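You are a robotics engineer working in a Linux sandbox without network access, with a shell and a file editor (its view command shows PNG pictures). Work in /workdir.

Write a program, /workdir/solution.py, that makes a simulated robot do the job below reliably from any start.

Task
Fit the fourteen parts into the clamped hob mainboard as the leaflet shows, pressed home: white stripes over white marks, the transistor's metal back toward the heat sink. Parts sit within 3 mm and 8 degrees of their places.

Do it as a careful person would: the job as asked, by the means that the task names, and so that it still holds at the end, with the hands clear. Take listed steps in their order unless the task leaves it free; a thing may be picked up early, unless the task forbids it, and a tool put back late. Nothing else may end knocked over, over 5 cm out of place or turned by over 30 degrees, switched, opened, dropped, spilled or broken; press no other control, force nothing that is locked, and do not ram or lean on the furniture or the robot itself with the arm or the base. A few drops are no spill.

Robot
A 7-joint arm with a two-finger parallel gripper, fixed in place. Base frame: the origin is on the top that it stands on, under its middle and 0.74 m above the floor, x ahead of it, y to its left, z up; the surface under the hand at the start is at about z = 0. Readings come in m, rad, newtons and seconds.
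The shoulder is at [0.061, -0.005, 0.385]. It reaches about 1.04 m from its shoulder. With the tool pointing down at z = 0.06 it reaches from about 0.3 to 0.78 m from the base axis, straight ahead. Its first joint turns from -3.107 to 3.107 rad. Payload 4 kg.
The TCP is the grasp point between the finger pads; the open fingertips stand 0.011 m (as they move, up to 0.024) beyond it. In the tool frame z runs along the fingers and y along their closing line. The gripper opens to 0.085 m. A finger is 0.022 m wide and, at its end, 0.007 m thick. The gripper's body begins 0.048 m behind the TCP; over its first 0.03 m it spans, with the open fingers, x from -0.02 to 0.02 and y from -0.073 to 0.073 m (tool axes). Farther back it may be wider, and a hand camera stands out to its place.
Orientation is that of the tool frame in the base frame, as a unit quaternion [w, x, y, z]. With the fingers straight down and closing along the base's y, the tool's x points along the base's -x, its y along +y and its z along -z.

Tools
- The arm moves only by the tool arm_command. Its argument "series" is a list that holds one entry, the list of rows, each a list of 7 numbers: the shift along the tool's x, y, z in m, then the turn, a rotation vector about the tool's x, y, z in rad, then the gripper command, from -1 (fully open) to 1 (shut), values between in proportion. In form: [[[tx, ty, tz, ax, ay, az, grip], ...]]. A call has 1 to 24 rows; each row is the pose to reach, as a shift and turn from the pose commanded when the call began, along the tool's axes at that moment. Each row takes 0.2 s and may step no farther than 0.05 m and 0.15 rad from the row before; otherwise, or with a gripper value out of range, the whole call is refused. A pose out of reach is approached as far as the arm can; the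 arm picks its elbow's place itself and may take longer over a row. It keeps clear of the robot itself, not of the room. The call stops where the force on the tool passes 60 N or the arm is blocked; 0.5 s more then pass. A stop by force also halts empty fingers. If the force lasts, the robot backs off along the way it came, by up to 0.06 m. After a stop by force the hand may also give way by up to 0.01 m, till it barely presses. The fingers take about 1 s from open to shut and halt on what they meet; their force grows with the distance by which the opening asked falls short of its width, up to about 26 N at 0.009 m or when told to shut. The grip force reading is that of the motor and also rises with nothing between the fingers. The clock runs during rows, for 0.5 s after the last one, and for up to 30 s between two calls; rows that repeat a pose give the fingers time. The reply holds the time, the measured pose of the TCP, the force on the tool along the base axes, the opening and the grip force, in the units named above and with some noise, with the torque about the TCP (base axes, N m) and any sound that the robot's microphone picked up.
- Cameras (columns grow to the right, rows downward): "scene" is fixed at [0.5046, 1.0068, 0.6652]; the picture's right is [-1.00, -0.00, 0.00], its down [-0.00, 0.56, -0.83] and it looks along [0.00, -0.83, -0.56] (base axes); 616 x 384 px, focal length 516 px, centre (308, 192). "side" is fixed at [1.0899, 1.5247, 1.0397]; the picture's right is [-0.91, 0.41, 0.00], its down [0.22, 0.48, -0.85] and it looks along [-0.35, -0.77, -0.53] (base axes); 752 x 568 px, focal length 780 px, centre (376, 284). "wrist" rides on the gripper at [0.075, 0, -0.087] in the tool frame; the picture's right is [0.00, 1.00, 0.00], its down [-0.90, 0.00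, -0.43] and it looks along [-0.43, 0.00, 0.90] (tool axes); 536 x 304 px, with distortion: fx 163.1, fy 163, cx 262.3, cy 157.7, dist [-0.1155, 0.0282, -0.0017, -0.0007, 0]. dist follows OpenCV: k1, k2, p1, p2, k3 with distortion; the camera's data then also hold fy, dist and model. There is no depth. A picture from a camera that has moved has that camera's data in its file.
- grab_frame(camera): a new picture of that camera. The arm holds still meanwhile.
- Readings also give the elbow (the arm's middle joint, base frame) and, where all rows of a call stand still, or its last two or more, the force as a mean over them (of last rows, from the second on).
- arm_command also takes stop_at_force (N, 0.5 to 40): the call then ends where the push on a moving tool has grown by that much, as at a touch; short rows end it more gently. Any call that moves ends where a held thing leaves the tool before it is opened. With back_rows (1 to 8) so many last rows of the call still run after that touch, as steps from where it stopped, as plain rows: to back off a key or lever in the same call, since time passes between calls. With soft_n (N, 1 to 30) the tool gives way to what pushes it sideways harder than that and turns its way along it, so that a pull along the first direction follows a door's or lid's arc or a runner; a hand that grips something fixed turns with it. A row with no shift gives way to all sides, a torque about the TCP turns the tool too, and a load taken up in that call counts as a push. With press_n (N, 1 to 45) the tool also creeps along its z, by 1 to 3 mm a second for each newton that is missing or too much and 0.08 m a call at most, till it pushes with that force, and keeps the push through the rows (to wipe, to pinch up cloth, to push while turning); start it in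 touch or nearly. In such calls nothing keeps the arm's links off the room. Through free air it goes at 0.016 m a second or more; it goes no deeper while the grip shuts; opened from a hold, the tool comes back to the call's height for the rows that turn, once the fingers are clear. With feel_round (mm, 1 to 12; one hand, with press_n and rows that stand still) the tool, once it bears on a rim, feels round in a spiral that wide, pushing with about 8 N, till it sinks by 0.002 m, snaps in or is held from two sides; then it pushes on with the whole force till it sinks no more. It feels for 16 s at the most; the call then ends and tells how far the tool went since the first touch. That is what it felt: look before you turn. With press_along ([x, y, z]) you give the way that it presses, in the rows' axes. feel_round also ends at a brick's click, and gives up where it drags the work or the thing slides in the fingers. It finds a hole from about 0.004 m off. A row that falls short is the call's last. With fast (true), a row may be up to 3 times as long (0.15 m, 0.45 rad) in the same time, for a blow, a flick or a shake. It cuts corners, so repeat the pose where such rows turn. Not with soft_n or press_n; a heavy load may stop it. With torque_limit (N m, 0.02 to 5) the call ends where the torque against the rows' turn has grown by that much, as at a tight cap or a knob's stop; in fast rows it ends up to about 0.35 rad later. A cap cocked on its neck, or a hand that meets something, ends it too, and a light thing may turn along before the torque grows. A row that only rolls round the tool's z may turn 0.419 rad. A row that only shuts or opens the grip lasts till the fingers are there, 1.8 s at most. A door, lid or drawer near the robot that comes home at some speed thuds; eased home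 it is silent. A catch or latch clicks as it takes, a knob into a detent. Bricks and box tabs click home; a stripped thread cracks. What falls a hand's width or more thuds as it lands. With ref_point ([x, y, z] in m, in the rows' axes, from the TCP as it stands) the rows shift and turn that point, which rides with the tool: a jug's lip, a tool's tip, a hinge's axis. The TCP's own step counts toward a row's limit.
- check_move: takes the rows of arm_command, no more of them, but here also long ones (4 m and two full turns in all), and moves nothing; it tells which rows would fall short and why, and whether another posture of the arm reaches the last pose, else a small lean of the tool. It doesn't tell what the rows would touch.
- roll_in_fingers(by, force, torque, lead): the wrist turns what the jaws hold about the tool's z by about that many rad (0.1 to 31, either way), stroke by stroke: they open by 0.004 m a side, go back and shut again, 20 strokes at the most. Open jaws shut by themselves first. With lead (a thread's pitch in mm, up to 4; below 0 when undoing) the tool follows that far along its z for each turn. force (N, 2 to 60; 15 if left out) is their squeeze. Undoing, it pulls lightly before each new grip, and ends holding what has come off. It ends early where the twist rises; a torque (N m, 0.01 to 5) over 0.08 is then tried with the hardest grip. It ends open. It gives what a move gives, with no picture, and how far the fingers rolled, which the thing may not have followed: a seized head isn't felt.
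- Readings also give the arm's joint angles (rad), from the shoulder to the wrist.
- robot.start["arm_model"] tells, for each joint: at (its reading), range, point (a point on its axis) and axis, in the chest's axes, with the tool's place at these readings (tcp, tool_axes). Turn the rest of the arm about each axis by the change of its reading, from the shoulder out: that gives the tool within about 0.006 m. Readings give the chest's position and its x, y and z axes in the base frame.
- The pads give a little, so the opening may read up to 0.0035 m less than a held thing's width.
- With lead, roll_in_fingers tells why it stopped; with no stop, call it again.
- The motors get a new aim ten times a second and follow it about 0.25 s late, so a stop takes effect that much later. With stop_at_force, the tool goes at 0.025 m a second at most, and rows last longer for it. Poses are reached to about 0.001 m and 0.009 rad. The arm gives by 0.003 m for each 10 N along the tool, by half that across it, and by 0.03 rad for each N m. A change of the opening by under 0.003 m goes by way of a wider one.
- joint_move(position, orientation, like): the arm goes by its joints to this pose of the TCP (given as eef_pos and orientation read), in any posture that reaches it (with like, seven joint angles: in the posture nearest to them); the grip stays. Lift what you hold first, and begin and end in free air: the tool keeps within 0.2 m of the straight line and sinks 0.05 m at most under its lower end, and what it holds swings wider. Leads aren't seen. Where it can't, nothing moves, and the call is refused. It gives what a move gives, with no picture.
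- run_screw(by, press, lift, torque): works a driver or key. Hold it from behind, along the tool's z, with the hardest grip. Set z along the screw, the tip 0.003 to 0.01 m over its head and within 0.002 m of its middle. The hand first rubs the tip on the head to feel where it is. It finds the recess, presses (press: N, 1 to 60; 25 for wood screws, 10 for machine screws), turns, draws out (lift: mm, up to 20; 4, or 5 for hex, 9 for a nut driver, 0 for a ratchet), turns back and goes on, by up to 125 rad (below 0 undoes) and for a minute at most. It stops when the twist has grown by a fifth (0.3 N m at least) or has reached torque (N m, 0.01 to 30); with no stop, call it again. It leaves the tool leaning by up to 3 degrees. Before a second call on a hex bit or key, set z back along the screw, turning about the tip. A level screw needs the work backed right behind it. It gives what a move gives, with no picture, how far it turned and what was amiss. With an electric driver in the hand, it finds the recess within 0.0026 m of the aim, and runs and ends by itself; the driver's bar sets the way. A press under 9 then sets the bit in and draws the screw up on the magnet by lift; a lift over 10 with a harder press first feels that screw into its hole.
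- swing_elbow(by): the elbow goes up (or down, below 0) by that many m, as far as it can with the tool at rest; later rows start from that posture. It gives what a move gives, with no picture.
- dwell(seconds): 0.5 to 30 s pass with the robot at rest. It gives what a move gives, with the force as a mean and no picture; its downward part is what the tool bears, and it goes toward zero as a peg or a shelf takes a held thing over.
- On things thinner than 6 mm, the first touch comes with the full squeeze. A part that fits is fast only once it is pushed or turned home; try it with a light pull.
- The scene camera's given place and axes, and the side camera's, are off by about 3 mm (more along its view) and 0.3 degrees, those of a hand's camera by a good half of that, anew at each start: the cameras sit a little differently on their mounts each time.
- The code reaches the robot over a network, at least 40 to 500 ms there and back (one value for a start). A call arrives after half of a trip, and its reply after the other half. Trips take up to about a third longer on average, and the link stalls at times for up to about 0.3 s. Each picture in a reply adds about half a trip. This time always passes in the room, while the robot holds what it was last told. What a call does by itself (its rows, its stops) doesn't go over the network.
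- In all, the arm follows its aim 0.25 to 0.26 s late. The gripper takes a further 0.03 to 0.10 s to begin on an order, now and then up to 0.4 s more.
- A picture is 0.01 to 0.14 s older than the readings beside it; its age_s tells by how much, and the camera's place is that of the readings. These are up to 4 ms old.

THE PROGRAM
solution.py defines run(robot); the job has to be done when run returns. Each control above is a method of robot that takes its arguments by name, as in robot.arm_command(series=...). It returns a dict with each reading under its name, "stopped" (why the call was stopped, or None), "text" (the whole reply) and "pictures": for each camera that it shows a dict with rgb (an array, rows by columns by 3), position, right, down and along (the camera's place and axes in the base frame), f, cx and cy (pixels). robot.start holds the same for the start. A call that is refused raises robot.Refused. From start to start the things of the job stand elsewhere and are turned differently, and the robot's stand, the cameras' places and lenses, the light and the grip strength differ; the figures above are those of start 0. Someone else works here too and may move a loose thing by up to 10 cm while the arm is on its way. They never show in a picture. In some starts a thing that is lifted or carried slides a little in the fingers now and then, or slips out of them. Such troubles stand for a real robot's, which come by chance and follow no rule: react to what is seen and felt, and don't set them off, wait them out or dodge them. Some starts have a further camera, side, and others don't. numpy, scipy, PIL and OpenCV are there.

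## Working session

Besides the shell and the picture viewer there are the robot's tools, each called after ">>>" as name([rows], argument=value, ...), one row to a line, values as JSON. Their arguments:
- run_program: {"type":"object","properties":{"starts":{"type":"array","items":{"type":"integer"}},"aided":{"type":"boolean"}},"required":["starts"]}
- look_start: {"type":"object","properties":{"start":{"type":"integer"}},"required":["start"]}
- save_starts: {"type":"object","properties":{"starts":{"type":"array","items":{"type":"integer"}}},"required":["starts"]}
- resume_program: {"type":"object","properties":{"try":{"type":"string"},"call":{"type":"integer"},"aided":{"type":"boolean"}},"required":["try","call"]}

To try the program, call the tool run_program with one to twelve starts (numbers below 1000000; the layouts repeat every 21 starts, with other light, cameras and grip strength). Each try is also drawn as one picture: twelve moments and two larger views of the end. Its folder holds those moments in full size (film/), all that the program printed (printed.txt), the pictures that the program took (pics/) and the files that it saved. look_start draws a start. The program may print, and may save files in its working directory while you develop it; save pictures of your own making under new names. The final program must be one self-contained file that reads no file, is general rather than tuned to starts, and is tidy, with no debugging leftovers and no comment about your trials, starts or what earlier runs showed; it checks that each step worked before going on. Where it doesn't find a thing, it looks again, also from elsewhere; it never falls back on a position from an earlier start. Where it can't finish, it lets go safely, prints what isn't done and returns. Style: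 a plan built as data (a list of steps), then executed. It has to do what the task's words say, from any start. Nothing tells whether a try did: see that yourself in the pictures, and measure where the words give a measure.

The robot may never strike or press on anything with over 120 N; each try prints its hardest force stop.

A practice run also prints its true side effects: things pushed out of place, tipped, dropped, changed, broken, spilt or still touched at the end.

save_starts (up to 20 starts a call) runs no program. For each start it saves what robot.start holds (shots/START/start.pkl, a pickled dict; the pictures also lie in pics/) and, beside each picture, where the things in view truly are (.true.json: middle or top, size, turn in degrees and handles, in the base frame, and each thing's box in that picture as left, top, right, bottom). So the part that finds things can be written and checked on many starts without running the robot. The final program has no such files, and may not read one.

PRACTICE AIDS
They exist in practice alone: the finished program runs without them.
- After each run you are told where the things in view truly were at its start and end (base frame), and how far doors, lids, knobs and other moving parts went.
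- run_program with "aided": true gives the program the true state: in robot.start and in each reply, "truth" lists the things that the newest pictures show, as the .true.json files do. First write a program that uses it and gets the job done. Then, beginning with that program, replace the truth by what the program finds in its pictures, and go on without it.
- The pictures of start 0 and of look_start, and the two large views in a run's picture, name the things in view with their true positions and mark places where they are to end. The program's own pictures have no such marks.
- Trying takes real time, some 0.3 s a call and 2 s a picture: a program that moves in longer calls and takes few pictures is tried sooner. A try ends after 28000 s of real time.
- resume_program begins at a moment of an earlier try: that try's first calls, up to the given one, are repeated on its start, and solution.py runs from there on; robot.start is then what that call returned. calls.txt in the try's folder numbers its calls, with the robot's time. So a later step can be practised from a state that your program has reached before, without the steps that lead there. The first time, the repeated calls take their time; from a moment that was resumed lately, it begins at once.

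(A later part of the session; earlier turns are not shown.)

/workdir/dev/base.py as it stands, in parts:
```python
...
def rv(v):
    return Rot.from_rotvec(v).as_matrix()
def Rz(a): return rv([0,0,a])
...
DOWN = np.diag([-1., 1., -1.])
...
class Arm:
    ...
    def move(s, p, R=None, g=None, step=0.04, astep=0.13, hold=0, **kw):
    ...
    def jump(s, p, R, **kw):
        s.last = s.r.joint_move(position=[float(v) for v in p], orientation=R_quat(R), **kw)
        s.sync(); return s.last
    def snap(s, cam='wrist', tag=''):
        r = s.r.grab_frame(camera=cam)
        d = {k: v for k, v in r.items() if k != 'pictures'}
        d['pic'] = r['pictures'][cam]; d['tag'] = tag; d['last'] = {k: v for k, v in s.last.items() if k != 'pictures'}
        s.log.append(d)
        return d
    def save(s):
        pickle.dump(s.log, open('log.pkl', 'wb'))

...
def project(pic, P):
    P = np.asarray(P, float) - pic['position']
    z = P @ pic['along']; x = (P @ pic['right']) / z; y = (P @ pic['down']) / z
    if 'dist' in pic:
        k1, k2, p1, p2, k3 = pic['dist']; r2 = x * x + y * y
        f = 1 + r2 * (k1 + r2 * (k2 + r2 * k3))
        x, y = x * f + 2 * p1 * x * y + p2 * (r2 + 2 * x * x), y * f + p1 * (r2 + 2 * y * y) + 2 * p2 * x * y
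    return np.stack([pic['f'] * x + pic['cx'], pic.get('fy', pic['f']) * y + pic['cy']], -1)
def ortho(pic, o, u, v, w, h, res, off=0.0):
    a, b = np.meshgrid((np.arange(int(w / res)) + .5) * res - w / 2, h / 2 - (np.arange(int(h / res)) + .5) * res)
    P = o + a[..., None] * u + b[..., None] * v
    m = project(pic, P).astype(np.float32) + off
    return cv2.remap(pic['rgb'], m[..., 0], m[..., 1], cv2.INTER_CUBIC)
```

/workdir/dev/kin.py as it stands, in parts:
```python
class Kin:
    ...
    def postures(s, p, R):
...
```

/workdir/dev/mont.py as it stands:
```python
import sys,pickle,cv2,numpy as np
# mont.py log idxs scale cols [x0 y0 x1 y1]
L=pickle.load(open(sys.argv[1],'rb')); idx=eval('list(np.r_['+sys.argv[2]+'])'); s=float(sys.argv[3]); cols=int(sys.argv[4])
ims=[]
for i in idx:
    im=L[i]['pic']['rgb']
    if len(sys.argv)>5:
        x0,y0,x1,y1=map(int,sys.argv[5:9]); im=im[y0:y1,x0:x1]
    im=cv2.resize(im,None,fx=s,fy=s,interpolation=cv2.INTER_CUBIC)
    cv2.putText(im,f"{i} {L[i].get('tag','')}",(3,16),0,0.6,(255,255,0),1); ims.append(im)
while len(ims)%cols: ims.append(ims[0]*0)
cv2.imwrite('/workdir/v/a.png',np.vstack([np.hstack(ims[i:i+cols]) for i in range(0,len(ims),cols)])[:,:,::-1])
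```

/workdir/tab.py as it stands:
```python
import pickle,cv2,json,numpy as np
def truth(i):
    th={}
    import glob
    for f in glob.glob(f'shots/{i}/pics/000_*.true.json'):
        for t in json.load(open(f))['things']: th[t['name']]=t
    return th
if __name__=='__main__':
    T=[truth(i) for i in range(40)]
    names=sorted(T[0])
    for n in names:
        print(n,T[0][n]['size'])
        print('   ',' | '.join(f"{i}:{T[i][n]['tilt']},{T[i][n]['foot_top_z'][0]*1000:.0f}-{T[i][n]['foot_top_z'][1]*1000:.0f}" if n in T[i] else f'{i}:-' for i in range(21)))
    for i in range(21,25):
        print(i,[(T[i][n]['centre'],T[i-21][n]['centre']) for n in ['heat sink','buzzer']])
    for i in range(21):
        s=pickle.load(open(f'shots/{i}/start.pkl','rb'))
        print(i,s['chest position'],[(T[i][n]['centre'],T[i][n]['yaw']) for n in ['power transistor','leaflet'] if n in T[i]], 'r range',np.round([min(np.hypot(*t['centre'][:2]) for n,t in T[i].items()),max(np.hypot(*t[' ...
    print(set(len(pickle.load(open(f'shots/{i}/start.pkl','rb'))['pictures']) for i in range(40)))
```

View /workdir/v/a.png

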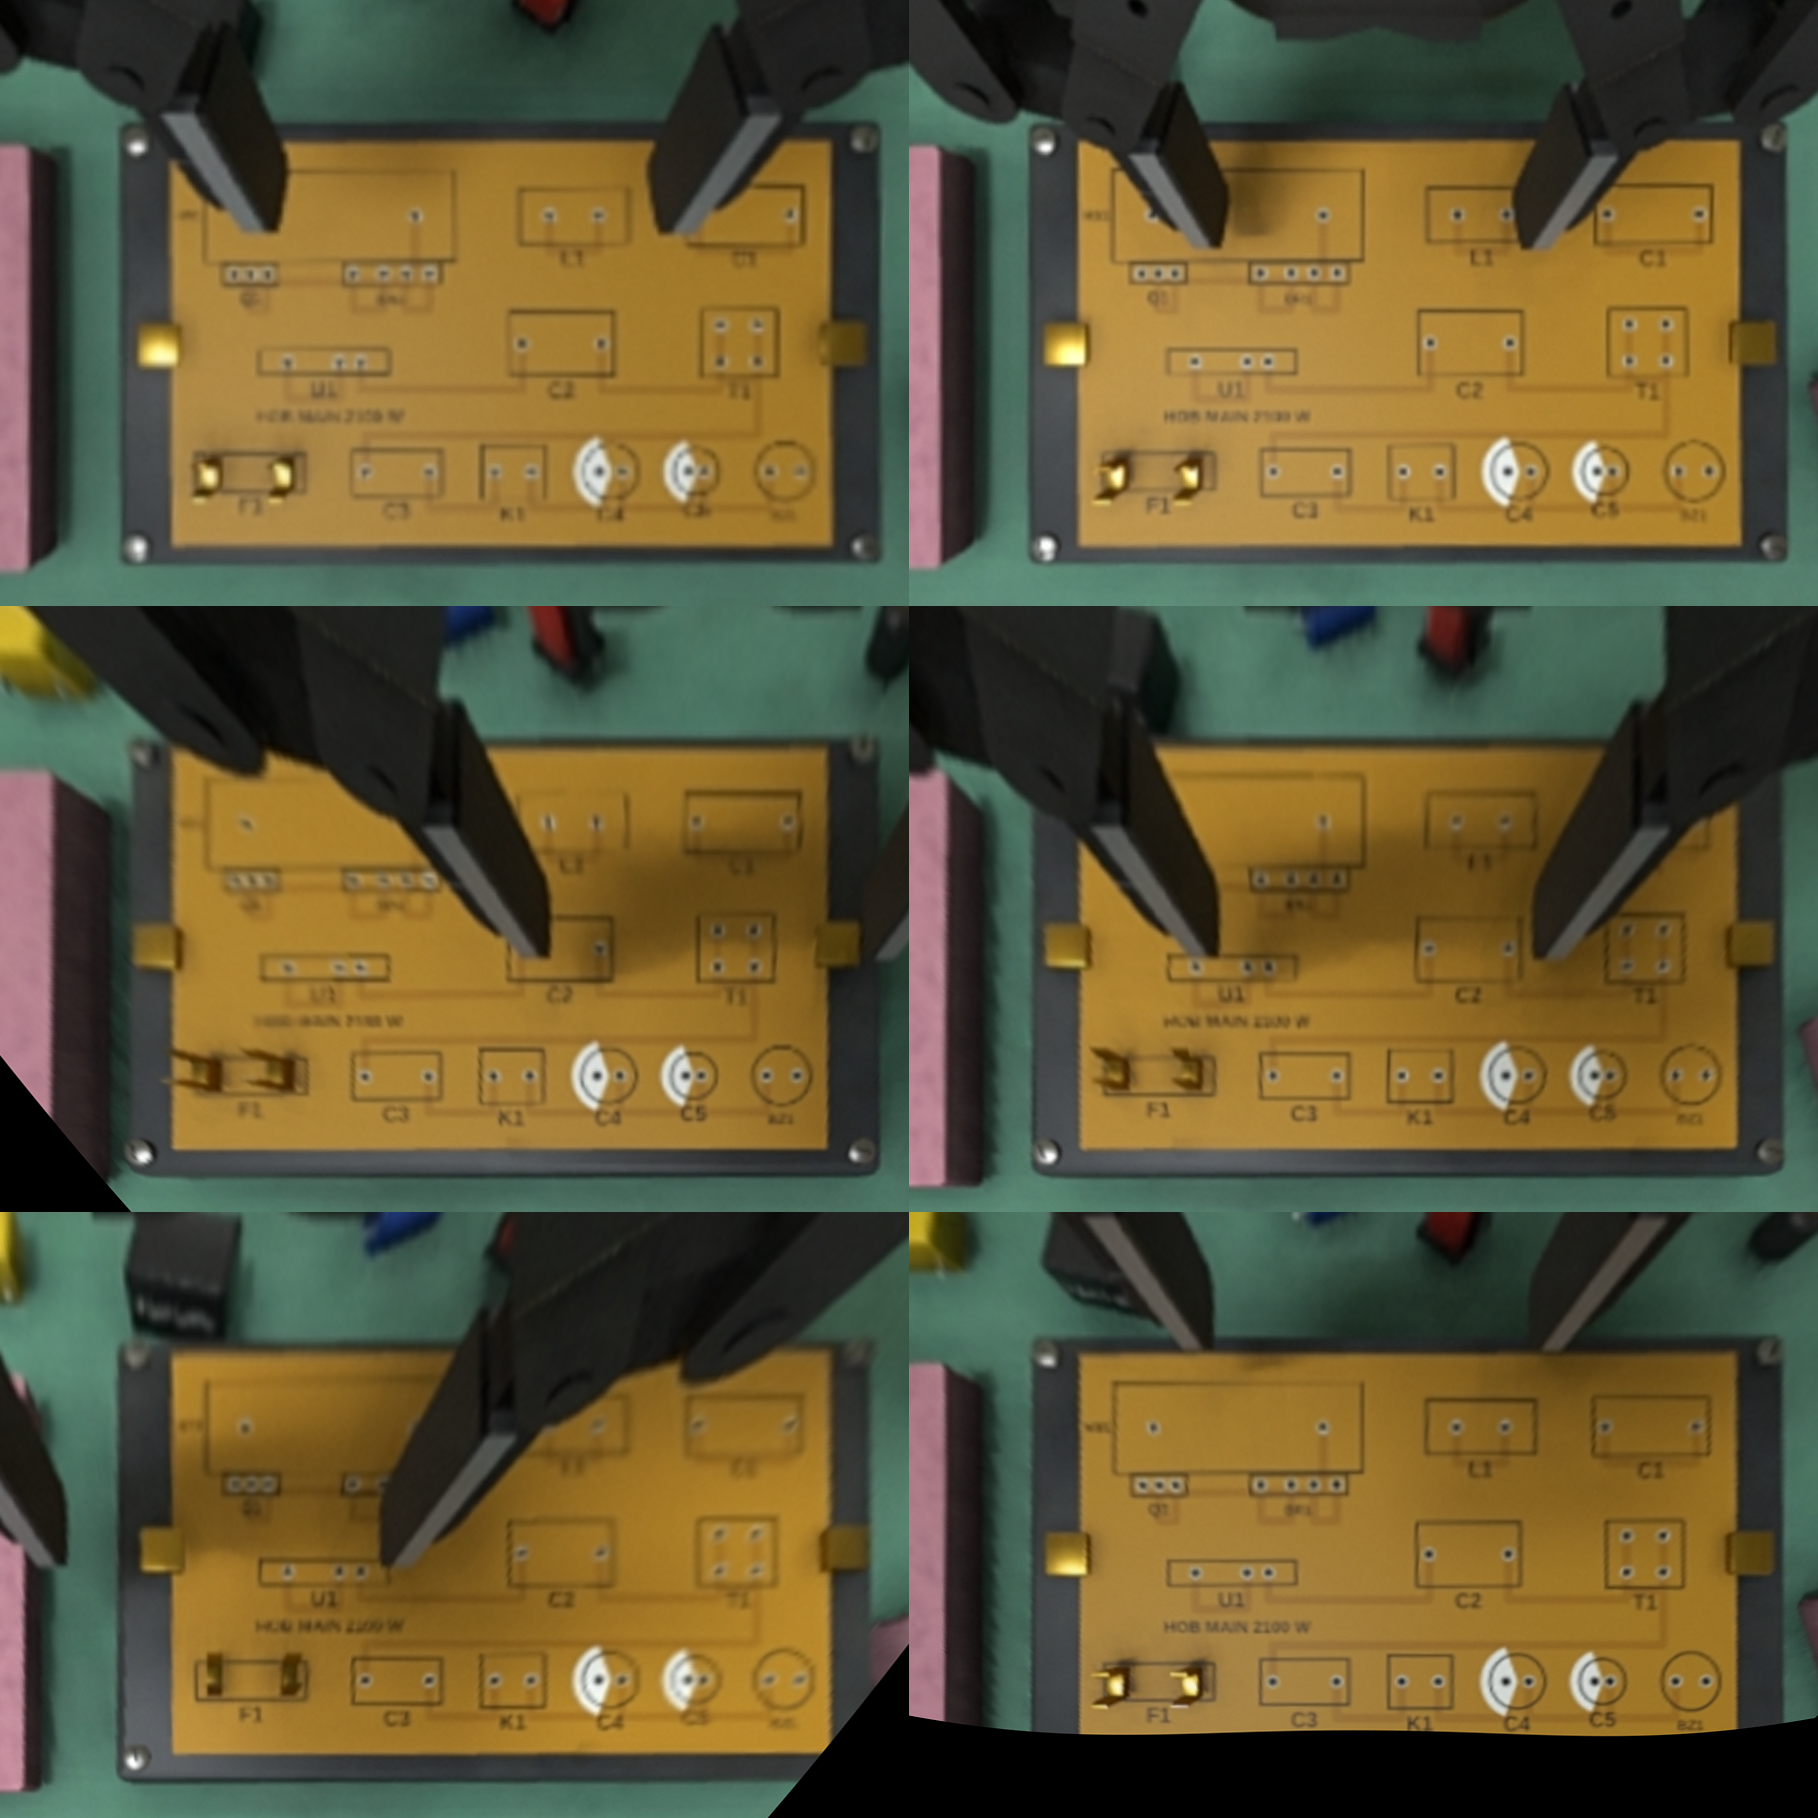

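```bash
cd /workdir; cat > dev/ba0.py <<'E'
exec(open('/workdir/dev/base.py').read())
from scipy.optimize import least_squares
np.set_printoptions(precision=3,suppress=True,linewidth=160)
L=pickle.load(open('/workdir/runs/004_start0/log.pkl','rb'))[:11]
H={'HS':[(-84,42),(-28,42)],'L1':[(16,42),(32,42)],'C1':[(65,42),(95,42)],'Q1':[(-87.5,23),(-82,23),(-76.5,23)],'BR':[(-48.5,23),(-38.5,23),(-31,23),(-23.5,23)],
'U1':[(-70,-6),(-53.5,-6),(-46,-6)],'C2':[(6.7,0),(33.2,0)],'T1':[(72,6),(84,6),(72,-6),(84,-6)],'C3':[(-44.5,-42),(-23.5,-42)],'K1':[(-2,-42),(10,-42)],'C4':[(32.2,-42),(39.8,-42)],'C5':[(61.5,-42),(66.5,-42)],'BZ':[(89,-42),(99,-42)]}
names=[k for k,v in H.items() for _ in v]; X=np.array([p for v in H.values() for p in v])/1000
def adj(pic,m):
    C=np.stack([pic['right'],pic['down'],pic['along']],1); C=Rot.from_matrix(C).as_matrix()
    q=dict(pic); q['position']=pic['position']+C@m[:3]; C=C@rv(m[3:6]); q['right'],q['down'],q['along']=C.T
    if len(m)>6: q['f']=pic['f']*(1+m[6]); q['fy']=pic['fy']*(1+m[6])
    return q
def world(b,X): return b[:3]+X@Rz(b[3])[:,:2].T
u = np.array([np.cos(np.radians(-135)), np.sin(np.radians(-135)), 0]); v = np.array([-u[1], u[0], 0])
b=np.r_[np.array([0.555, 0.07, 0.02])+0.0149*u-0.0129*v,np.radians(-135)]; m=np.zeros(6)
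res=0.0001
for it in range(4):
    obs=[]
    R=Rz(b[3])
    for i,d in enumerate(L):
        pic=adj(d['pic'],m)
        for j,x in enumerate(X):
            P=world(b,x[None])[0]; px=project(pic,P)
            if not(5<px[0]<530 and 5<px[1]<298): continue
            im=ortho(pic,P,R[:,0],R[:,1],0.008,0.008,res).astype(np.float32)
            if np.percentile(im[...,0],5)<60: continue
            g=im[...,0]
            g=cv2.GaussianBlur(g,(0,0),4)-cv2.GaussianBlur(g,(0,0),12)
            sub=g[25:55,25:55]; k=np.unravel_index(sub.argmin(),sub.shape)
            if min(k)==0 or max(k)==29 or sub.min()>-6: continue
            w=np.clip(sub.min()*0.5-g,0,None); yy,xx=np.mgrid[:80,:80]; w*= (np.hypot(yy-k[0]-25,xx-k[1]-25)<12)
            cx,cy=(w*xx).sum()/w.sum(),(w*yy).sum()/w.sum()
            Q=P+R[:,0]*(cx-39.5)*res-R[:,1]*(cy-39.5)*res
            obs.append((i,j,*project(pic,Q)))
    obs=np.array(obs); I=obs[:,0].astype(int); J=obs[:,1].astype(int)
    X0=np.array([p for v in H.values() for p in v])/1000
    def f(z):
        bb,mm,XX=z[:4],z[4:10],z[10:].reshape(-1,2); W=world(bb,XX); r=np.zeros((len(obs),2))
        for i in range(len(L)): r[I==i]=project(adj(L[i]['pic'],mm),W[J[I==i]])-obs[I==i,2:]
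        return np.r_[r.ravel(),mm[:3]/0.002*0.1,mm[3:]/0.003*0.1,(XX-X0).ravel()/0.002*0.1]
    s=least_squares(f,np.r_[b,m,X.ravel()],loss='soft_l1',f_scale=0.2,x_scale='jac')
    b,m,X=s.x[:4],s.x[4:10],s.x[10:].reshape(-1,2)
    r=s.fun[:2*len(obs)].reshape(-1,2)
    print(len(obs),b*[1e3,1e3,1e3,57.296],m*1000,np.median(np.abs(r)))
for i in range(len(L)): print(i,(I==i).sum(),np.median(r[I==i],0),np.median(np.abs(r[I==i]),0))
for n in H: print(n,(X[[k==n for k in names]]*1000).round(2).tolist())
R=Rz(b[3])
ims=np.array([ortho(adj(d['pic'],m),b[:3],R[:,0],R[:,1],0.27,0.16,0.00015) for d in L[2:]]).astype(np.float32)
cv2.imwrite('/workdir/v/a.png',np.median(ims,0)[:,:,::-1])
E
python3 dev/ba0.py; python3 - <<'E'
import sys; sys.path.insert(0,'/workdir')
from tab import *
for i in (17,19):
  for n,t in sorted(truth(i).items()): print('    ',n,t['centre'],t['size'],t['yaw'],t['tilt'])
  print(open(f'/workdir/shots/{i}/pics/000_side.json').read())
E
```

```text
327 [ 536.933   67.879   20.875 -134.975] [ 0.233  1.367  0.005 -3.719  1.628  1.254] 0.1280479450228853
330 [ 536.935   67.878   20.88  -134.974] [ 0.23   1.358 -0.004 -3.814  1.648  1.259] 0.1291990479882017
330 [ 536.936   67.878   20.88  -134.974] [ 0.232  1.358 -0.003 -3.817  1.649  1.259] 0.1290465604799209
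330 [ 536.936   67.878   20.879 -134.974] [ 0.231  1.358 -0.003 -3.817  1.648  1.259] 0.12936962930942286
0 32 [0.234 0.116] [0.234 0.155]
1 30 [0.314 0.089] [0.314 0.091]
2 31 [-0.129 -0.005] [0.129 0.069]
3 30 [0.098 0.005] [0.108 0.088]
4 32 [ 0.104 -0.135] [0.125 0.135]
5 30 [0.082 0.177] [0.091 0.177]
6 26 [-0.09   0.111] [0.1  0.13]
7 27 [ 0.172 -0.237] [0.172 0.237]
8 28 [ 0.042 -0.067] [0.076 0.084]
9 32 [-0.252  0.001] [0.252 0.09 ]
10 32 [-0.245 -0.011] [0.245 0.054]
HS [[-83.94, 41.87], [-27.98, 41.96]]
L1 [[16.08, 41.99], [32.03, 41.99]]
C1 [[65.2, 42.12], [95.28, 42.14]]
Q1 [[-87.3, 22.93], [-82.01, 22.92], [-76.63, 22.92]]
BR [[-48.43, 22.92], [-38.46, 22.94], [-30.96, 22.94], [-23.45, 22.94]]
U1 [[-70.02, -6.08], [-52.96, -6.05], [-45.98, -6.04]]
C2 [[7.08, 0.01], [33.04, 0.01]]
T1 [[72.07, 6.05], [84.02, 6.08], [72.04, -5.99], [83.98, -5.94]]
C3 [[-44.48, -42.03], [-23.52, -41.97]]
K1 [[-1.99, -41.97], [10.01, -41.95]]
C4 [[32.27, -41.96], [39.73, -41.95]]
C5 [[61.46, -41.96], [66.5, -41.97]]
BZ [[88.13, -41.96], [98.05, -41.93]]
     black film capacitor [-0.031, -0.46, 0.009] [0.036, 0.017, 0.034] 57.0 90
     blue can capacitor [-0.218, -0.457, 0.007] [0.015, 0.015, 0.031] 44.0 90
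     buzzer [-0.326, -0.448, 0.01] [0.016, 0.016, 0.02] 177.0 0
     ceramic fuse [0.093, -0.207, 0.003] [0.032, 0.006, 0.006] 8.0 0
     control card [-0.209, -0.373, 0.025] [0.04, 0.006, 0.034] 179.0 0
     grey film capacitor [0.14, -0.459, 0.01] [0.032, 0.019, 0.036] 141.0 90
     heat sink [0.385, -0.503, 0.019] [0.08, 0.028, 0.038] -90.0 0
     leaflet [0.08, -0.588, 0.133] [0.42, 0.193, 0.265] 180.0 0
     pink parts block [-0.193, -0.324, 0.012] [0.19, 0.146, 0.024] 179.0 0
     power transistor [0.397, -0.327, 0.022] [0.016, 0.005, 0.027] 180.0 0
     purple can capacitor [0.265, -0.44, 0.006] [0.012, 0.012, 0.027] 157.0 90
     rectifier module [-0.188, -0.324, 0.021] [0.03, 0.005, 0.026] 179.0 0
     ring choke [0.182, -0.22, 0.008] [0.033, 0.016, 0.042] 131.0 90
     small transformer [0.347, -0.138, 0.014] [0.021, 0.019, 0.027] -112.0 0
     white relay [-0.072, -0.348, 0.008] [0.019, 0.016, 0.022] -37.0 90
     yellow film capacitor [0.093, -0.448, 0.007] [0.027, 0.013, 0.028] -178.0 90
{"position": [0.5925, 0.1113, 0.8226], "right": [-0.7116, 0.7026, 0.0], "down": [0.5267, 0.5334, -0.6618], "along": [-0.465, -0.4709, -0.7497], "f": 666.7, "cx": 376.0, "cy": 284.0, "age_s": 0.053}
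     black film capacitor [0.401, 0.299, 0.009] [0.036, 0.017, 0.034] 16.0 90
     blue can capacitor [0.428, 0.268, 0.007] [0.015, 0.015, 0.031] -56.0 90
     buzzer [0.413, 0.047, 0.01] [0.016, 0.016, 0.02] -151.0 0
     ceramic fuse [0.298, 0.377, 0.023] [0.032, 0.006, 0.006] -36.0 0
     control card [0.284, 0.133, 0.025] [0.04, 0.006, 0.034] -59.0 0
     grey film capacitor [0.208, 0.647, 0.01] [0.032, 0.019, 0.036] 174.0 90
     heat sink [0.357, 0.759, 0.019] [0.08, 0.028, 0.038] -177.0 0
     leaflet [0.545, 0.382, 0.133] [0.42, 0.193, 0.265] -90.0 0
     pink parts block [0.301, 0.626, 0.007] [0.19, 0.146, 0.014] -86.0 0
     power transistor [0.296, 0.688, 0.022] [0.016, 0.005, 0.027] -86.0 0
     purple can capacitor [0.411, 0.579, 0.006] [0.012, 0.012, 0.027] 130.0 90
     rectifier module [0.23, 0.124, 0.021] [0.03, 0.005, 0.026] -59.0 0
     ring choke [0.165, 0.509, 0.008] [0.033, 0.016, 0.042] -109.0 90
     small transformer [0.374, 0.502, 0.011] [0.021, 0.019, 0.027] -163.0 90
     white relay [0.398, 0.155, 0.008] [0.019, 0.016, 0.022] -95.0 90
     yellow film capacitor [0.406, 0.401, 0.007] [0.027, 0.013, 0.028] -128.0 90
{"position": [0.2517, -0.2838, 0.7949], "right": [0.9958, -0.0919, 0.0], "down": [-0.0699, -0.7575, -0.649], "along": [0.0596, 0.6463, -0.7608], "f": 734.0, "cx": 376.0, "cy": 284.0, "age_s": 0.05}[ WARN:0@24.124] global loadsave.cpp:1063 imwrite_ Unsupported depth image for selected encoder is fallbacked to CV_8U.
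```

View /workdir/v/a.png

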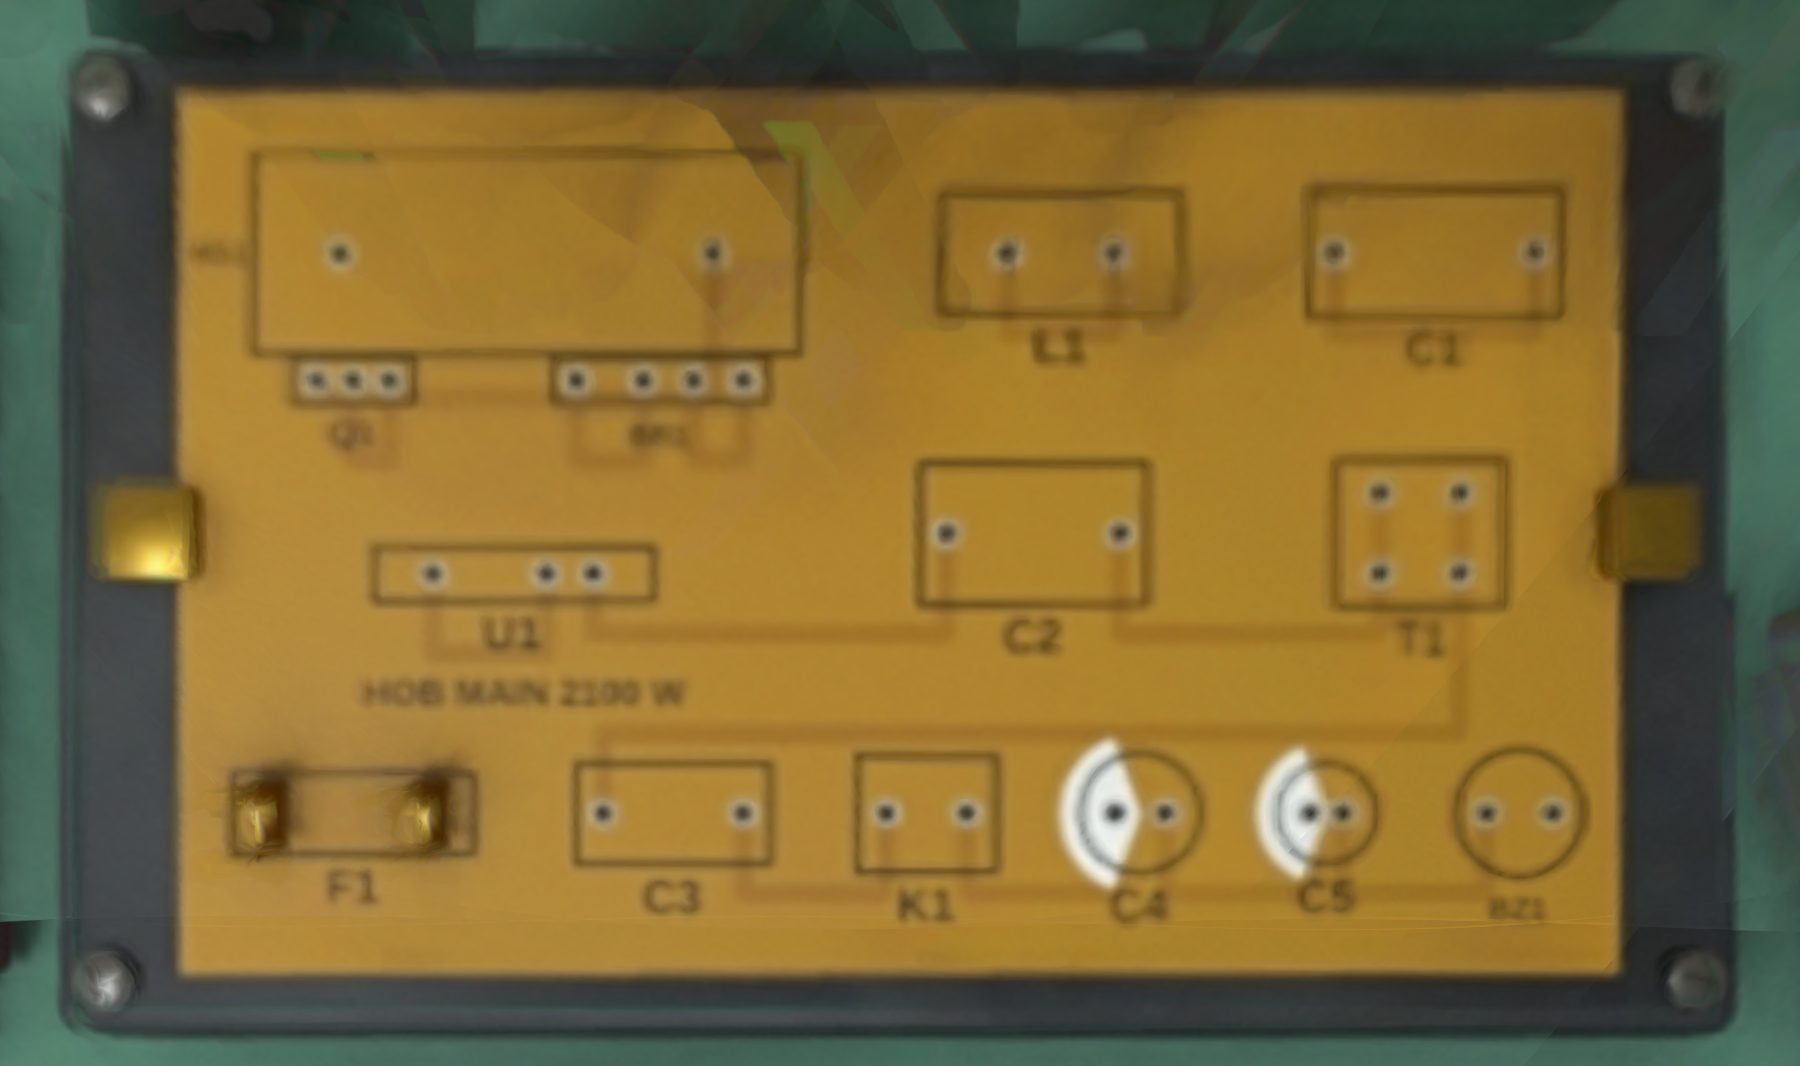

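View /workdir/shots/17/pics/000_side.png

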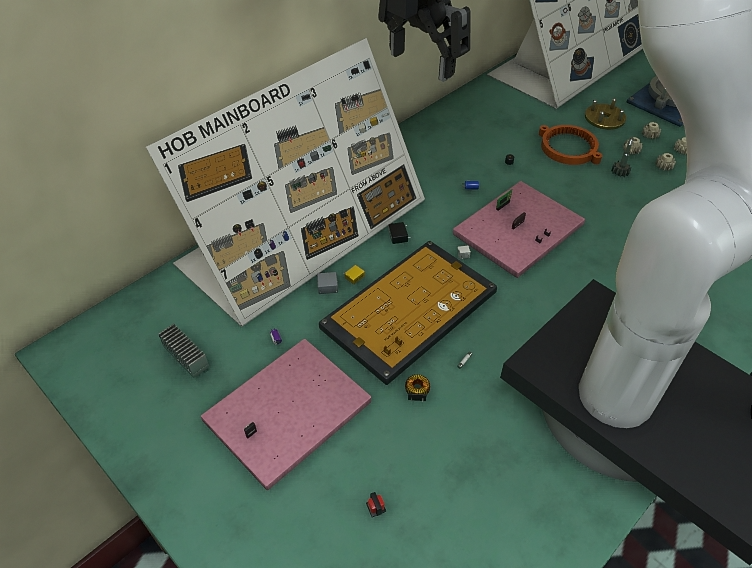

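```bash
cd /workdir; cat > dev/e2.py <<'E'
np.set_printoptions(precision=4,suppress=True,linewidth=160)
def tip(w): return 0.011 + 0.05715*(np.sqrt(1-(w/2/0.05715-0.1045)**2)-0.769)
def gcmd(w): return float(np.clip(1-2*w/0.085,-1,1))
def run(robot):
    A = Arm(robot); K = Kin(robot.start)
    T={t['name']:t for t in robot.start['truth']}
    def go(p, R):
        q = K.postures(p, R)
        if not q: print('no posture', p); return False
        try:
            r = A.jump(p, R, like=[float(x) for x in q[0]])
        except robot.Refused as e:
            print('refused', e); return False
        return True
    cam=robot.start['pictures']['side']; a=cam['along']; 
    def show(d,tag,rolls,off=0.02):
        # tool z along picture's -right
        z=-cam['right']; 
        z=np.array([0.7116,-0.7026,0.]); z/=np.linalg.norm(z); x=a-z*(a@z); x/=np.linalg.norm(x)
        R=np.stack([x,np.cross(z,x),z],1)
        p=cam['position']+a*d-z*off
        for k,ro in enumerate(rolls):
            if k==0:
                if not go(p,R@Rz(ro)): return
            A.move(p,R@Rz(ro),hold=2,astep=0.4 if k else 0.1); A.snap('side',tag)
    A.move(A.p+[0,0,0.05])
    show(0.35,'grip',[0,np.pi/2],-0.08)
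    for w in (0.06,0.04,0.02,0.0):
        r=A.move(A.p,g=gcmd(w),hold=4); print(w,r['width'],r['grasp_force'])
        if w in (0.04,0): A.snap('wrist','w%g'%w)
        if w in (0.04,): show(0.3,'grip',[0,np.pi/2],-0.06)
    for n in ['purple can capacitor','ring choke','small transformer','heat sink','ceramic fuse','power transistor','rectifier module','control card','buzzer','blue can capacitor','white relay','yellow film capacitor','grey film capacitor','black film capacitor']:
        t=T[n]; c=np.array(t['centre']); yaw=np.radians(t['yaw']); w=t['size'][0]
        if n in('heat sink','ceramic fuse'): yaw+=np.pi/2; w=t['size'][1]
        Rs=[Rz(yaw+k*np.pi+np.pi/2)@DOWN for k in (0,1)]
        R=max(Rs,key=lambda R:R[1,0])
        top=t['foot_top_z'][1]
        z=max(top-(0.011 if t['tilt'] else 0.008),0.001)+tip(w)
        p=np.r_[c[:2],z]
        if not go(p+[0,0,0.25],R): continue
        A.move(p+[0,0,0.04],R,g=gcmd(w+0.015),hold=2); A.snap('wrist',n)
        r=A.move(p,R,step=0.02,hold=1)
        r=A.move(p,R,g=1,hold=4); print(n,'grasp',r['width'],r['grasp_force'],r['force'])
        for dz in (0.003,0.006,0.012):
            if 'transistor' in n or 'card' in n:
                r=A.move(p+[0,0,dz],R,hold=2); print('  lift',dz,r['force'],r['eef_pos'])
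        r=A.move(p+[0,0,0.03],R,step=0.01,hold=1); d=A.snap('wrist',n); print([x for x in d['truth'] if x['name']==n])
        r=A.move(p+[0,0,0.3],R); 
        show(0.17,n,[0,np.pi/2*0.8,np.pi])
        print('  width',A.last['width'])
        go(p+[0,0,0.3],R)
        A.move(p+[0,0,0.02],R)
        r=A.move(p+[0,0,0.000],R,step=0.005,hold=2); print('  down',r['force'],r['eef_pos'],p)
        A.move(A.p,g=gcmd(w+0.015),hold=3)
        A.move(p+[0,0,0.05],R); d=A.snap('wrist',n); print([x for x in d['truth'] if x['name']==n])
        A.move(p+[0,0,0.25],R)
        A.save()
    A.save()
E
cat dev/base.py dev/kin.py dev/e2.py > solution.py
```

```text
(no output)
```

>>> run_program(starts=[17], aided=true)

```text
start 17: the program ran to its end; ended at 615 s after 286 calls; force stops 0; side effects: pb trafo on the floor; picture: runs/005_start17/film.png
truly, at the start (base frame, m): heat sink middle [0.385, -0.503, 0.019], turned -90.0 degrees; power transistor middle [0.397, -0.327, 0.022], turned 180.0 degrees; rectifier module middle [-0.188, -0.324, 0.021], turned 179.0 degrees; ring choke middle [0.182, -0.22, 0.008], turned 131.0 degrees; black film capacitor middle [-0.031, -0.46, 0.009], turned 57.0 degrees; control card middle [-0.209, -0.373, 0.025], turned 179.0 degrees; grey film capacitor middle [0.14, -0.459, 0.01], turned 141.0 degrees; small transformer middle [0.347, -0.138, 0.014], turned -112.0 degrees; ceramic fuse middle [0.093, -0.207, 0.003], turned 8.0 degrees; yellow film capacitor middle [0.093, -0.448, 0.007], turned -178.0 degrees; white relay middle [-0.072, -0.348, 0.008], turned -37.0 degrees; blue can capacitor middle [-0.218, -0.457, 0.007], turned 44.0 degrees; purple can capacitor middle [0.265, -0.44, 0.006], turned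 157.0 degrees; buzzer middle [-0.326, -0.448, 0.01], turned 177.0 degrees; leaflet middle [0.08, -0.588, 0.133], turned 180.0 degrees; pink parts block middle [-0.193, -0.324, 0.012], turned 179.0 degrees
truly, at the end (base frame, m): heat sink middle [0.385, -0.503, 0.019], turned -90.0 degrees; power transistor middle [0.399, -0.34, 0.017], turned -180.0 degrees; rectifier module middle [-0.184, -0.325, 0.021], turned 178.0 degrees; ring choke middle [0.18, -0.222, 0.008], turned 131.0 degrees; black film capacitor middle [-0.03, -0.46, 0.009], turned 57.0 degrees; control card middle [-0.206, -0.355, 0.017], turned 179.0 degrees; grey film capacitor middle [0.141, -0.458, 0.01], turned 141.0 degrees; ceramic fuse middle [0.093, -0.207, 0.003], turned 8.0 degrees; yellow film capacitor middle [0.092, -0.445, 0.007], turned -178.0 degrees; white relay middle [-0.069, -0.349, 0.008], turned -37.0 degrees; blue can capacitor middle [-0.219, -0.456, 0.007], turned 44.0 degrees; purple can capacitor middle [0.264, -0.441, 0.006], turned 157.0 degrees; buzzer middle [-0.327, -0.465, 0.008], turned 177.0 degrees; leaflet middle [0.08, -0.588, 0.133], turned 180.0 degrees; pink parts block middle [-0.19, -0.325, 0.012], turned 179.0 degrees
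016, 0.016, 0.02], 'yaw': 177.0, 'tilt': 90, 'foot_top_z': [0.0, 0.016]}]
blue can capacitor grasp 0.0147 39.5 [0.1, -0.3, -0.2]
[{'name': 'blue can capacitor', 'centre': [-0.218, -0.455, 0.038], 'size': [0.015, 0.015, 0.031], 'yaw': 44.0, 'tilt': 90, 'foot_top_z': [0.031, 0.045]}]
refused it found no way there; nothing moved
  width 0.0147
  down [0.3, -0.7, -0.3] [-0.2189, -0.4565, 0.0282] [-0.218  -0.457   0.0282]
[{'name': 'blue can capacitor', 'centre': [-0.219, -0.456, 0.007], 'size': [0.015, 0.015, 0.031], 'yaw': 44.0, 'tilt': 90, 'foot_top_z': [0.0, 0.015]}]
white relay grasp 0.0 29.9 [1.7, 2.9, 21.9]
STOP stopped in row 4: the held thing left the tool; the commanded pose is now the measured one
[{'name': 'white relay', 'centre': [-0.071, -0.348, 0.008], 'size': [0.019, 0.016, 0.022], 'yaw': -37.0, 'tilt': 90, 'foot_top_z': [0.0, 0.016]}]
  width 0.0
  down [1.9, 4.1, 25.6] [-0.0732, -0.3467, 0.0391] [-0.072  -0.348   0.0291]
[{'name': 'white relay', 'centre': [-0.069, -0.349, 0.008], 'size': [0.019, 0.016, 0.022], 'yaw': -37.0, 'tilt': 90, 'foot_top_z': [0.0, 0.016]}]
yellow film capacitor grasp 0.027 39.6 [0.7, -0.4, 1.4]
[{'name': 'yellow film capacitor', 'centre': [0.091, -0.449, 0.036], 'size': [0.027, 0.013, 0.028], 'yaw': -178.0, 'tilt': 90, 'foot_top_z': [0.029, 0.042]}]
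  width 0.027
  down [0.7, 0.6, 3.8] [0.0919, -0.4484, 0.0276] [ 0.093  -0.448   0.0257]
[{'name': 'yellow film capacitor', 'centre': [0.092, -0.445, 0.007], 'size': [0.027, 0.013, 0.028], 'yaw': -178.0, 'tilt': 90, 'foot_top_z': [0.0, 0.013]}]
grey film capacitor grasp 0.032 39.4 [-0.4, 0.1, 0.6]
[{'name': 'grey film capacitor', 'centre': [0.141, -0.46, 0.039], 'size': [0.032, 0.019, 0.036], 'yaw': 141.0, 'tilt': 90, 'foot_top_z': [0.03, 0.049]}]
  width 0.032
  down [-0.3, 0.5, 3.1] [0.14, -0.4591, 0.0324] [ 0.14   -0.459   0.0313]
[{'name': 'grey film capacitor', 'centre': [0.141, -0.458, 0.01], 'size': [0.032, 0.019, 0.036], 'yaw': 141.0, 'tilt': 90, 'foot_top_z': [0.0, 0.019]}]
black film capacitor grasp 0.0361 40.2 [-0.1, -1.0, 0.9]
[{'name': 'black film capacitor', 'centre': [-0.032, -0.459, 0.039], 'size': [0.036, 0.017, 0.034], 'yaw': 57.0, 'tilt': 90, 'foot_top_z': [0.031, 0.048]}]
refused it found no way there; nothing moved
  width 0.0361
  down [0.2, -0.1, 3.3] [-0.0292, -0.4604, 0.03] [-0.031  -0.46    0.0289]
[{'name': 'black film capacitor', 'centre': [-0.03, -0.46, 0.009], 'size': [0.036, 0.017, 0.034], 'yaw': 57.0, 'tilt': 90, 'foot_top_z': [0.0, 0.017]}]
```

```bash
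cd /workdir; cat runs/*_start17/printed.txt | cut -c1-200
```

```text
0.06 0.0604 0.0
0.04 0.0404 0.0
0.02 0.0204 0.0
0.0 0.0 29.6
purple can capacitor grasp 0.0122 40.2 [0.7, 0.1, 0.3]
[{'name': 'purple can capacitor', 'centre': [0.266, -0.44, 0.037], 'size': [0.012, 0.012, 0.027], 'yaw': 157.0, 'tilt': 90, 'foot_top_z': [0.031, 0.043]}]
  width 0.0122
  down [-0.3, -0.1, -0.1] [0.264, -0.44, 0.0263] [ 0.265  -0.44    0.0252]
[{'name': 'purple can capacitor', 'centre': [0.264, -0.441, 0.006], 'size': [0.012, 0.012, 0.027], 'yaw': 157.0, 'tilt': 90, 'foot_top_z': [0.0, 0.012]}]
ring choke grasp 0.0327 39.6 [-0.5, 1.1, 0.7]
[{'name': 'ring choke', 'centre': [0.181, -0.221, 0.038], 'size': [0.033, 0.016, 0.042], 'yaw': 131.0, 'tilt': 90, 'foot_top_z': [0.03, 0.046]}]
  width 0.0327
  down [-2.6, -1.8, 14.7] [0.1809, -0.2204, 0.0331] [ 0.182  -0.22    0.0282]
[{'name': 'ring choke', 'centre': [0.18, -0.222, 0.008], 'size': [0.033, 0.016, 0.042], 'yaw': 131.0, 'tilt': 90, 'foot_top_z': [0.0, 0.016]}]
small transformer grasp 0.0211 39.7 [-0.4, 0.1, 1.0]
[{'name': 'small transformer', 'centre': [0.347, -0.139, 0.043], 'size': [0.021, 0.019, 0.027], 'yaw': -112.0, 'tilt': 0, 'foot_top_z': [0.029, 0.056]}]
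  width 0.0211
refused it found no way there; nothing moved
  down [0.2, 0.8, -1.0] [0.4748, -0.0115, 0.5146] [ 0.347 -0.138  0.043]
[{'name': 'small transformer', 'centre': [0.436, 0.517, -0.73], 'size': [0.021, 0.019, 0.027], 'yaw': -174.0, 'tilt': 90, 'foot_top_z': [-0.74, -0.721]}]
refused it found no way there; nothing moved
ceramic fuse grasp 0.0002 31.9 [-0.9, -0.3, -1.1]
[{'name': 'ceramic fuse', 'centre': [0.093, -0.207, 0.003], 'size': [0.032, 0.006, 0.006], 'yaw': 8.0, 'tilt': 0, 'foot_top_z': [0.0, 0.006]}]
  width 0.0002
refused it found no way there; nothing moved
  down [-0.2, -0.2, 0.4] [0.3096, -0.0769, 0.3841] [ 0.093  -0.207   0.0251]
[{'name': 'ceramic fuse', 'centre': [0.093, -0.207, 0.003], 'size': [0.032, 0.006, 0.006], 'yaw': 8.0, 'tilt': 0, 'foot_top_z': [0.0, 0.006]}]
power transistor grasp 0.0161 39.9 [0.3, 0.1, 0.1]
  lift 0.003 [0.6, 1.6, -0.3] [0.3972, -0.3289, 0.053]
  lift 0.006 [0.7, -0.5, 0.8] [0.3967, -0.3284, 0.0563]
  lift 0.012 [0.9, -0.4, -0.1] [0.3966, -0.3282, 0.0625]
[{'name': 'power transistor', 'centre': [0.397, -0.326, 0.053], 'size': [0.016, 0.005, 0.027], 'yaw': 180.0, 'tilt': 1, 'foot_top_z': [0.039, 0.066]}]
  width 0.0161
  down [-1.8, 1.5, 9.4] [0.3984, -0.3272, 0.0558] [ 0.397  -0.327   0.0512]
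[{'name': 'power transistor', 'centre': [0.399, -0.34, 0.017], 'size': [0.016, 0.005, 0.027], 'yaw': -180.0, 'tilt': 90, 'foot_top_z': [0.014, 0.019]}]
rectifier module grasp 0.026 40.0 [0.3, 2.0, 8.2]
STOP stopped in row 4: the held thing left the tool; the commanded pose is now the measured one
[{'name': 'rectifier module', 'centre': [-0.183, -0.325, 0.021], 'size': [0.03, 0.005, 0.026], 'yaw': 178.0, 'tilt': 0, 'foot_top_z': [0.008, 0.034]}]
  width 0.0
  down [3.1, 3.0, 18.8] [-0.1885, -0.3246, 0.0578] [-0.188  -0.324   0.0495]
[{'name': 'rectifier module', 'centre': [-0.183, -0.325, 0.021], 'size': [0.03, 0.005, 0.026], 'yaw': 178.0, 'tilt': 0, 'foot_top_z': [0.008, 0.034]}]
control card grasp 0.0408 39.9 [0.2, -0.5, 0.3]
  lift 0.003 [0.7, 0.7, -0.5] [-0.209, -0.3728, 0.0583]
  lift 0.006 [0.1, -0.3, -0.3] [-0.2094, -0.3736, 0.0615]
  lift 0.012 [-0.3, -0.4, -0.4] [-0.2094, -0.3735, 0.0689]
[{'name': 'control card', 'centre': [-0.207, -0.374, 0.059], 'size': [0.04, 0.006, 0.034], 'yaw': 179.0, 'tilt': 7, 'foot_top_z': [0.039, 0.078]}]
refused it found no way there; nothing moved
  width 0.0408
  down [2.0, 1.8, 11.5] [-0.2095, -0.3724, 0.0602] [-0.209  -0.373   0.0565]
[{'name': 'control card', 'centre': [-0.206, -0.355, 0.017], 'size': [0.04, 0.006, 0.034], 'yaw': 179.0, 'tilt': 91, 'foot_top_z': [0.014, 0.02]}]
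buzzer grasp 0.0154 40.0 [0.3, -1.1, 0.1]
[{'name': 'buzzer', 'centre': [-0.326, -0.449, 0.042], 'size': [0.016, 0.016, 0.02], 'yaw': 177.0, 'tilt': 0, 'foot_top_z': [0.032, 0.052]}]
refused it found no way there; nothing moved
  width 0.0154
  down [0.4, 0.1, 0.5] [-0.3259, -0.4472, 0.036] [-0.326  -0.448   0.0362]
[{'name': 'buzzer', 'centre': [-0.327, -0.465, 0.008], 'size': [0.016, 0.016, 0.02], 'yaw': 177.0, 'tilt': 90, 'foot_top_z': [0.0, 0.016]}]
blue can capacitor grasp 0.0147 39.5 [0.1, -0.3, -0.2]
[{'name': 'blue can capacitor', 'centre': [-0.218, -0.455, 0.038], 'size': [0.015, 0.015, 0.031], 'yaw': 44.0, 'tilt': 90, 'foot_top_z': [0.031, 0.045]}]
refused it found no way there; nothing moved
  width 0.0147
  down [0.3, -0.7, -0.3] [-0.2189, -0.4565, 0.0282] [-0.218  -0.457   0.0282]
[{'name': 'blue can capacitor', 'centre': [-0.219, -0.456, 0.007], 'size': [0.015, 0.015, 0.031], 'yaw': 44.0, 'tilt': 90, 'foot_top_z': [0.0, 0.015]}]
white relay grasp 0.0 29.9 [1.7, 2.9, 21.9]
STOP stopped in row 4: the held thing left the tool; the commanded pose is now the measured one
[{'name': 'white relay', 'centre': [-0.071, -0.348, 0.008], 'size': [0.019, 0.016, 0.022], 'yaw': -37.0, 'tilt': 90, 'foot_top_z': [0.0, 0.016]}]
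  width 0.0
  down [1.9, 4.1, 25.6] [-0.0732, -0.3467, 0.0391] [-0.072  -0.348   0.0291]
[{'name': 'white relay', 'centre': [-0.069, -0.349, 0.008], 'size': [0.019, 0.016, 0.022], 'yaw': -37.0, 'tilt': 90, 'foot_top_z': [0.0, 0.016]}]
yellow film capacitor grasp 0.027 39.6 [0.7, -0.4, 1.4]
[{'name': 'yellow film capacitor', 'centre': [0.091, -0.449, 0.036], 'size': [0.027, 0.013, 0.028], 'yaw': -178.0, 'tilt': 90, 'foot_top_z': [0.029, 0.042]}]
  width 0.027
  down [0.7, 0.6, 3.8] [0.0919, -0.4484, 0.0276] [ 0.093  -0.448   0.0257]
[{'name': 'yellow film capacitor', 'centre': [0.092, -0.445, 0.007], 'size': [0.027, 0.013, 0.028], 'yaw': -178.0, 'tilt': 90, 'foot_top_z': [0.0, 0.013]}]
grey film capacitor grasp 0.032 39.4 [-0.4, 0.1, 0.6]
[{'name': 'grey film capacitor', 'centre': [0.141, -0.46, 0.039], 'size': [0.032, 0.019, 0.036], 'yaw': 141.0, 'tilt': 90, 'foot_top_z': [0.03, 0.049]}]
  width 0.032
  down [-0.3, 0.5, 3.1] [0.14, -0.4591, 0.0324] [ 0.14   -0.459   0.0313]
[{'name': 'grey film capacitor', 'centre': [0.141, -0.458, 0.01], 'size': [0.032, 0.019, 0.036], 'yaw': 141.0, 'tilt': 90, 'foot_top_z': [0.0, 0.019]}]
black film capacitor grasp 0.0361 40.2 [-0.1, -1.0, 0.9]
[{'name': 'black film capacitor', 'centre': [-0.032, -0.459, 0.039], 'size': [0.036, 0.017, 0.034], 'yaw': 57.0, 'tilt': 90, 'foot_top_z': [0.031, 0.048]}]
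refused it found no way there; nothing moved
  width 0.0361
  down [0.2, -0.1, 3.3] [-0.0292, -0.4604, 0.03] [-0.031  -0.46    0.0289]
[{'name': 'black film capacitor', 'centre': [-0.03, -0.46, 0.009], 'size': [0.036, 0.017, 0.034], 'yaw': 57.0, 'tilt': 90, 'foot_top_z': [0.0, 0.017]}]
```

```bash
cd /workdir; python3 - <<'E'
import pickle
L=pickle.load(open('/workdir/runs/005_start17/log.pkl','rb'))
print([(i,d['tag'][:8],d['pic']['rgb'].shape[1]) for i,d in enumerate(L)])
E
python3 dev/mont.py runs/005_start17/log.pkl 0,1,3,4 1.1 2
```

```text
[(0, 'grip', 752), (1, 'grip', 752), (2, 'w0.04', 536), (3, 'grip', 752), (4, 'grip', 752), (5, 'w0', 536), (6, 'purple c', 536), (7, 'purple c', 536), (8, 'purple c', 752), (9, 'purple c', 752), (10, 'purple c', 752), (11, 'purple c', 536), (12, 'ring cho', 536), (13, 'ring cho', 536), (14, 'ring cho', 752), (15, 'ring cho', 752), (16, 'ring cho', 752), (17, 'ring cho', 536), (18, 'small tr', 536), (19, 'small tr', 536), (20, 'small tr', 752), (21, 'small tr', 752), (22, 'small tr', 752), (23, 'small tr', 536), (24, 'ceramic ', 536), (25, 'ceramic ', 536), (26, 'ceramic ', 752), (27, 'ceramic ', 752), (28, 'ceramic ', 752), (29, 'ceramic ', 536), (30, 'power tr', 536), (31, 'power tr', 536), (32, 'power tr', 752), (33, 'power tr', 752), (34, 'power tr', 752), (35, 'power tr', 536), (36, 'rectifie', 536), (37, 'rectifie', 536), (38, 'rectifie', 752), (39, 'rectifie', 752), (40, 'rectifie', 752), (41, 'rectifie', 536), (42, 'control ', 536), (43, 'control ', 536), (44, 'control ', 536), (45, 'buzzer', 536), (46, 'buzzer', 536), (47, 'buzzer', 536), (48, 'blue can', 536), (49, 'blue can', 536), (50, 'blue can', 536), (51, 'white re', 536), (52, 'white re', 536), (53, 'white re', 752), (54, 'white re', 752), (55, 'white re', 752),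 (56, 'white re', 536), (57, 'yellow f', 536), (58, 'yellow f', 536), (59, 'yellow f', 752), (60, 'yellow f', 752), (61, 'yellow f', 752), (62, 'yellow f', 536), (63, 'grey fil', 536), (64, 'grey fil', 536), (65, 'grey fil', 752), (66, 'grey fil', 752), (67, 'grey fil', 752), (68, 'grey fil', 536), (69, 'black fi', 536), (70, 'black fi', 536), (71, 'black fi', 536)]
```

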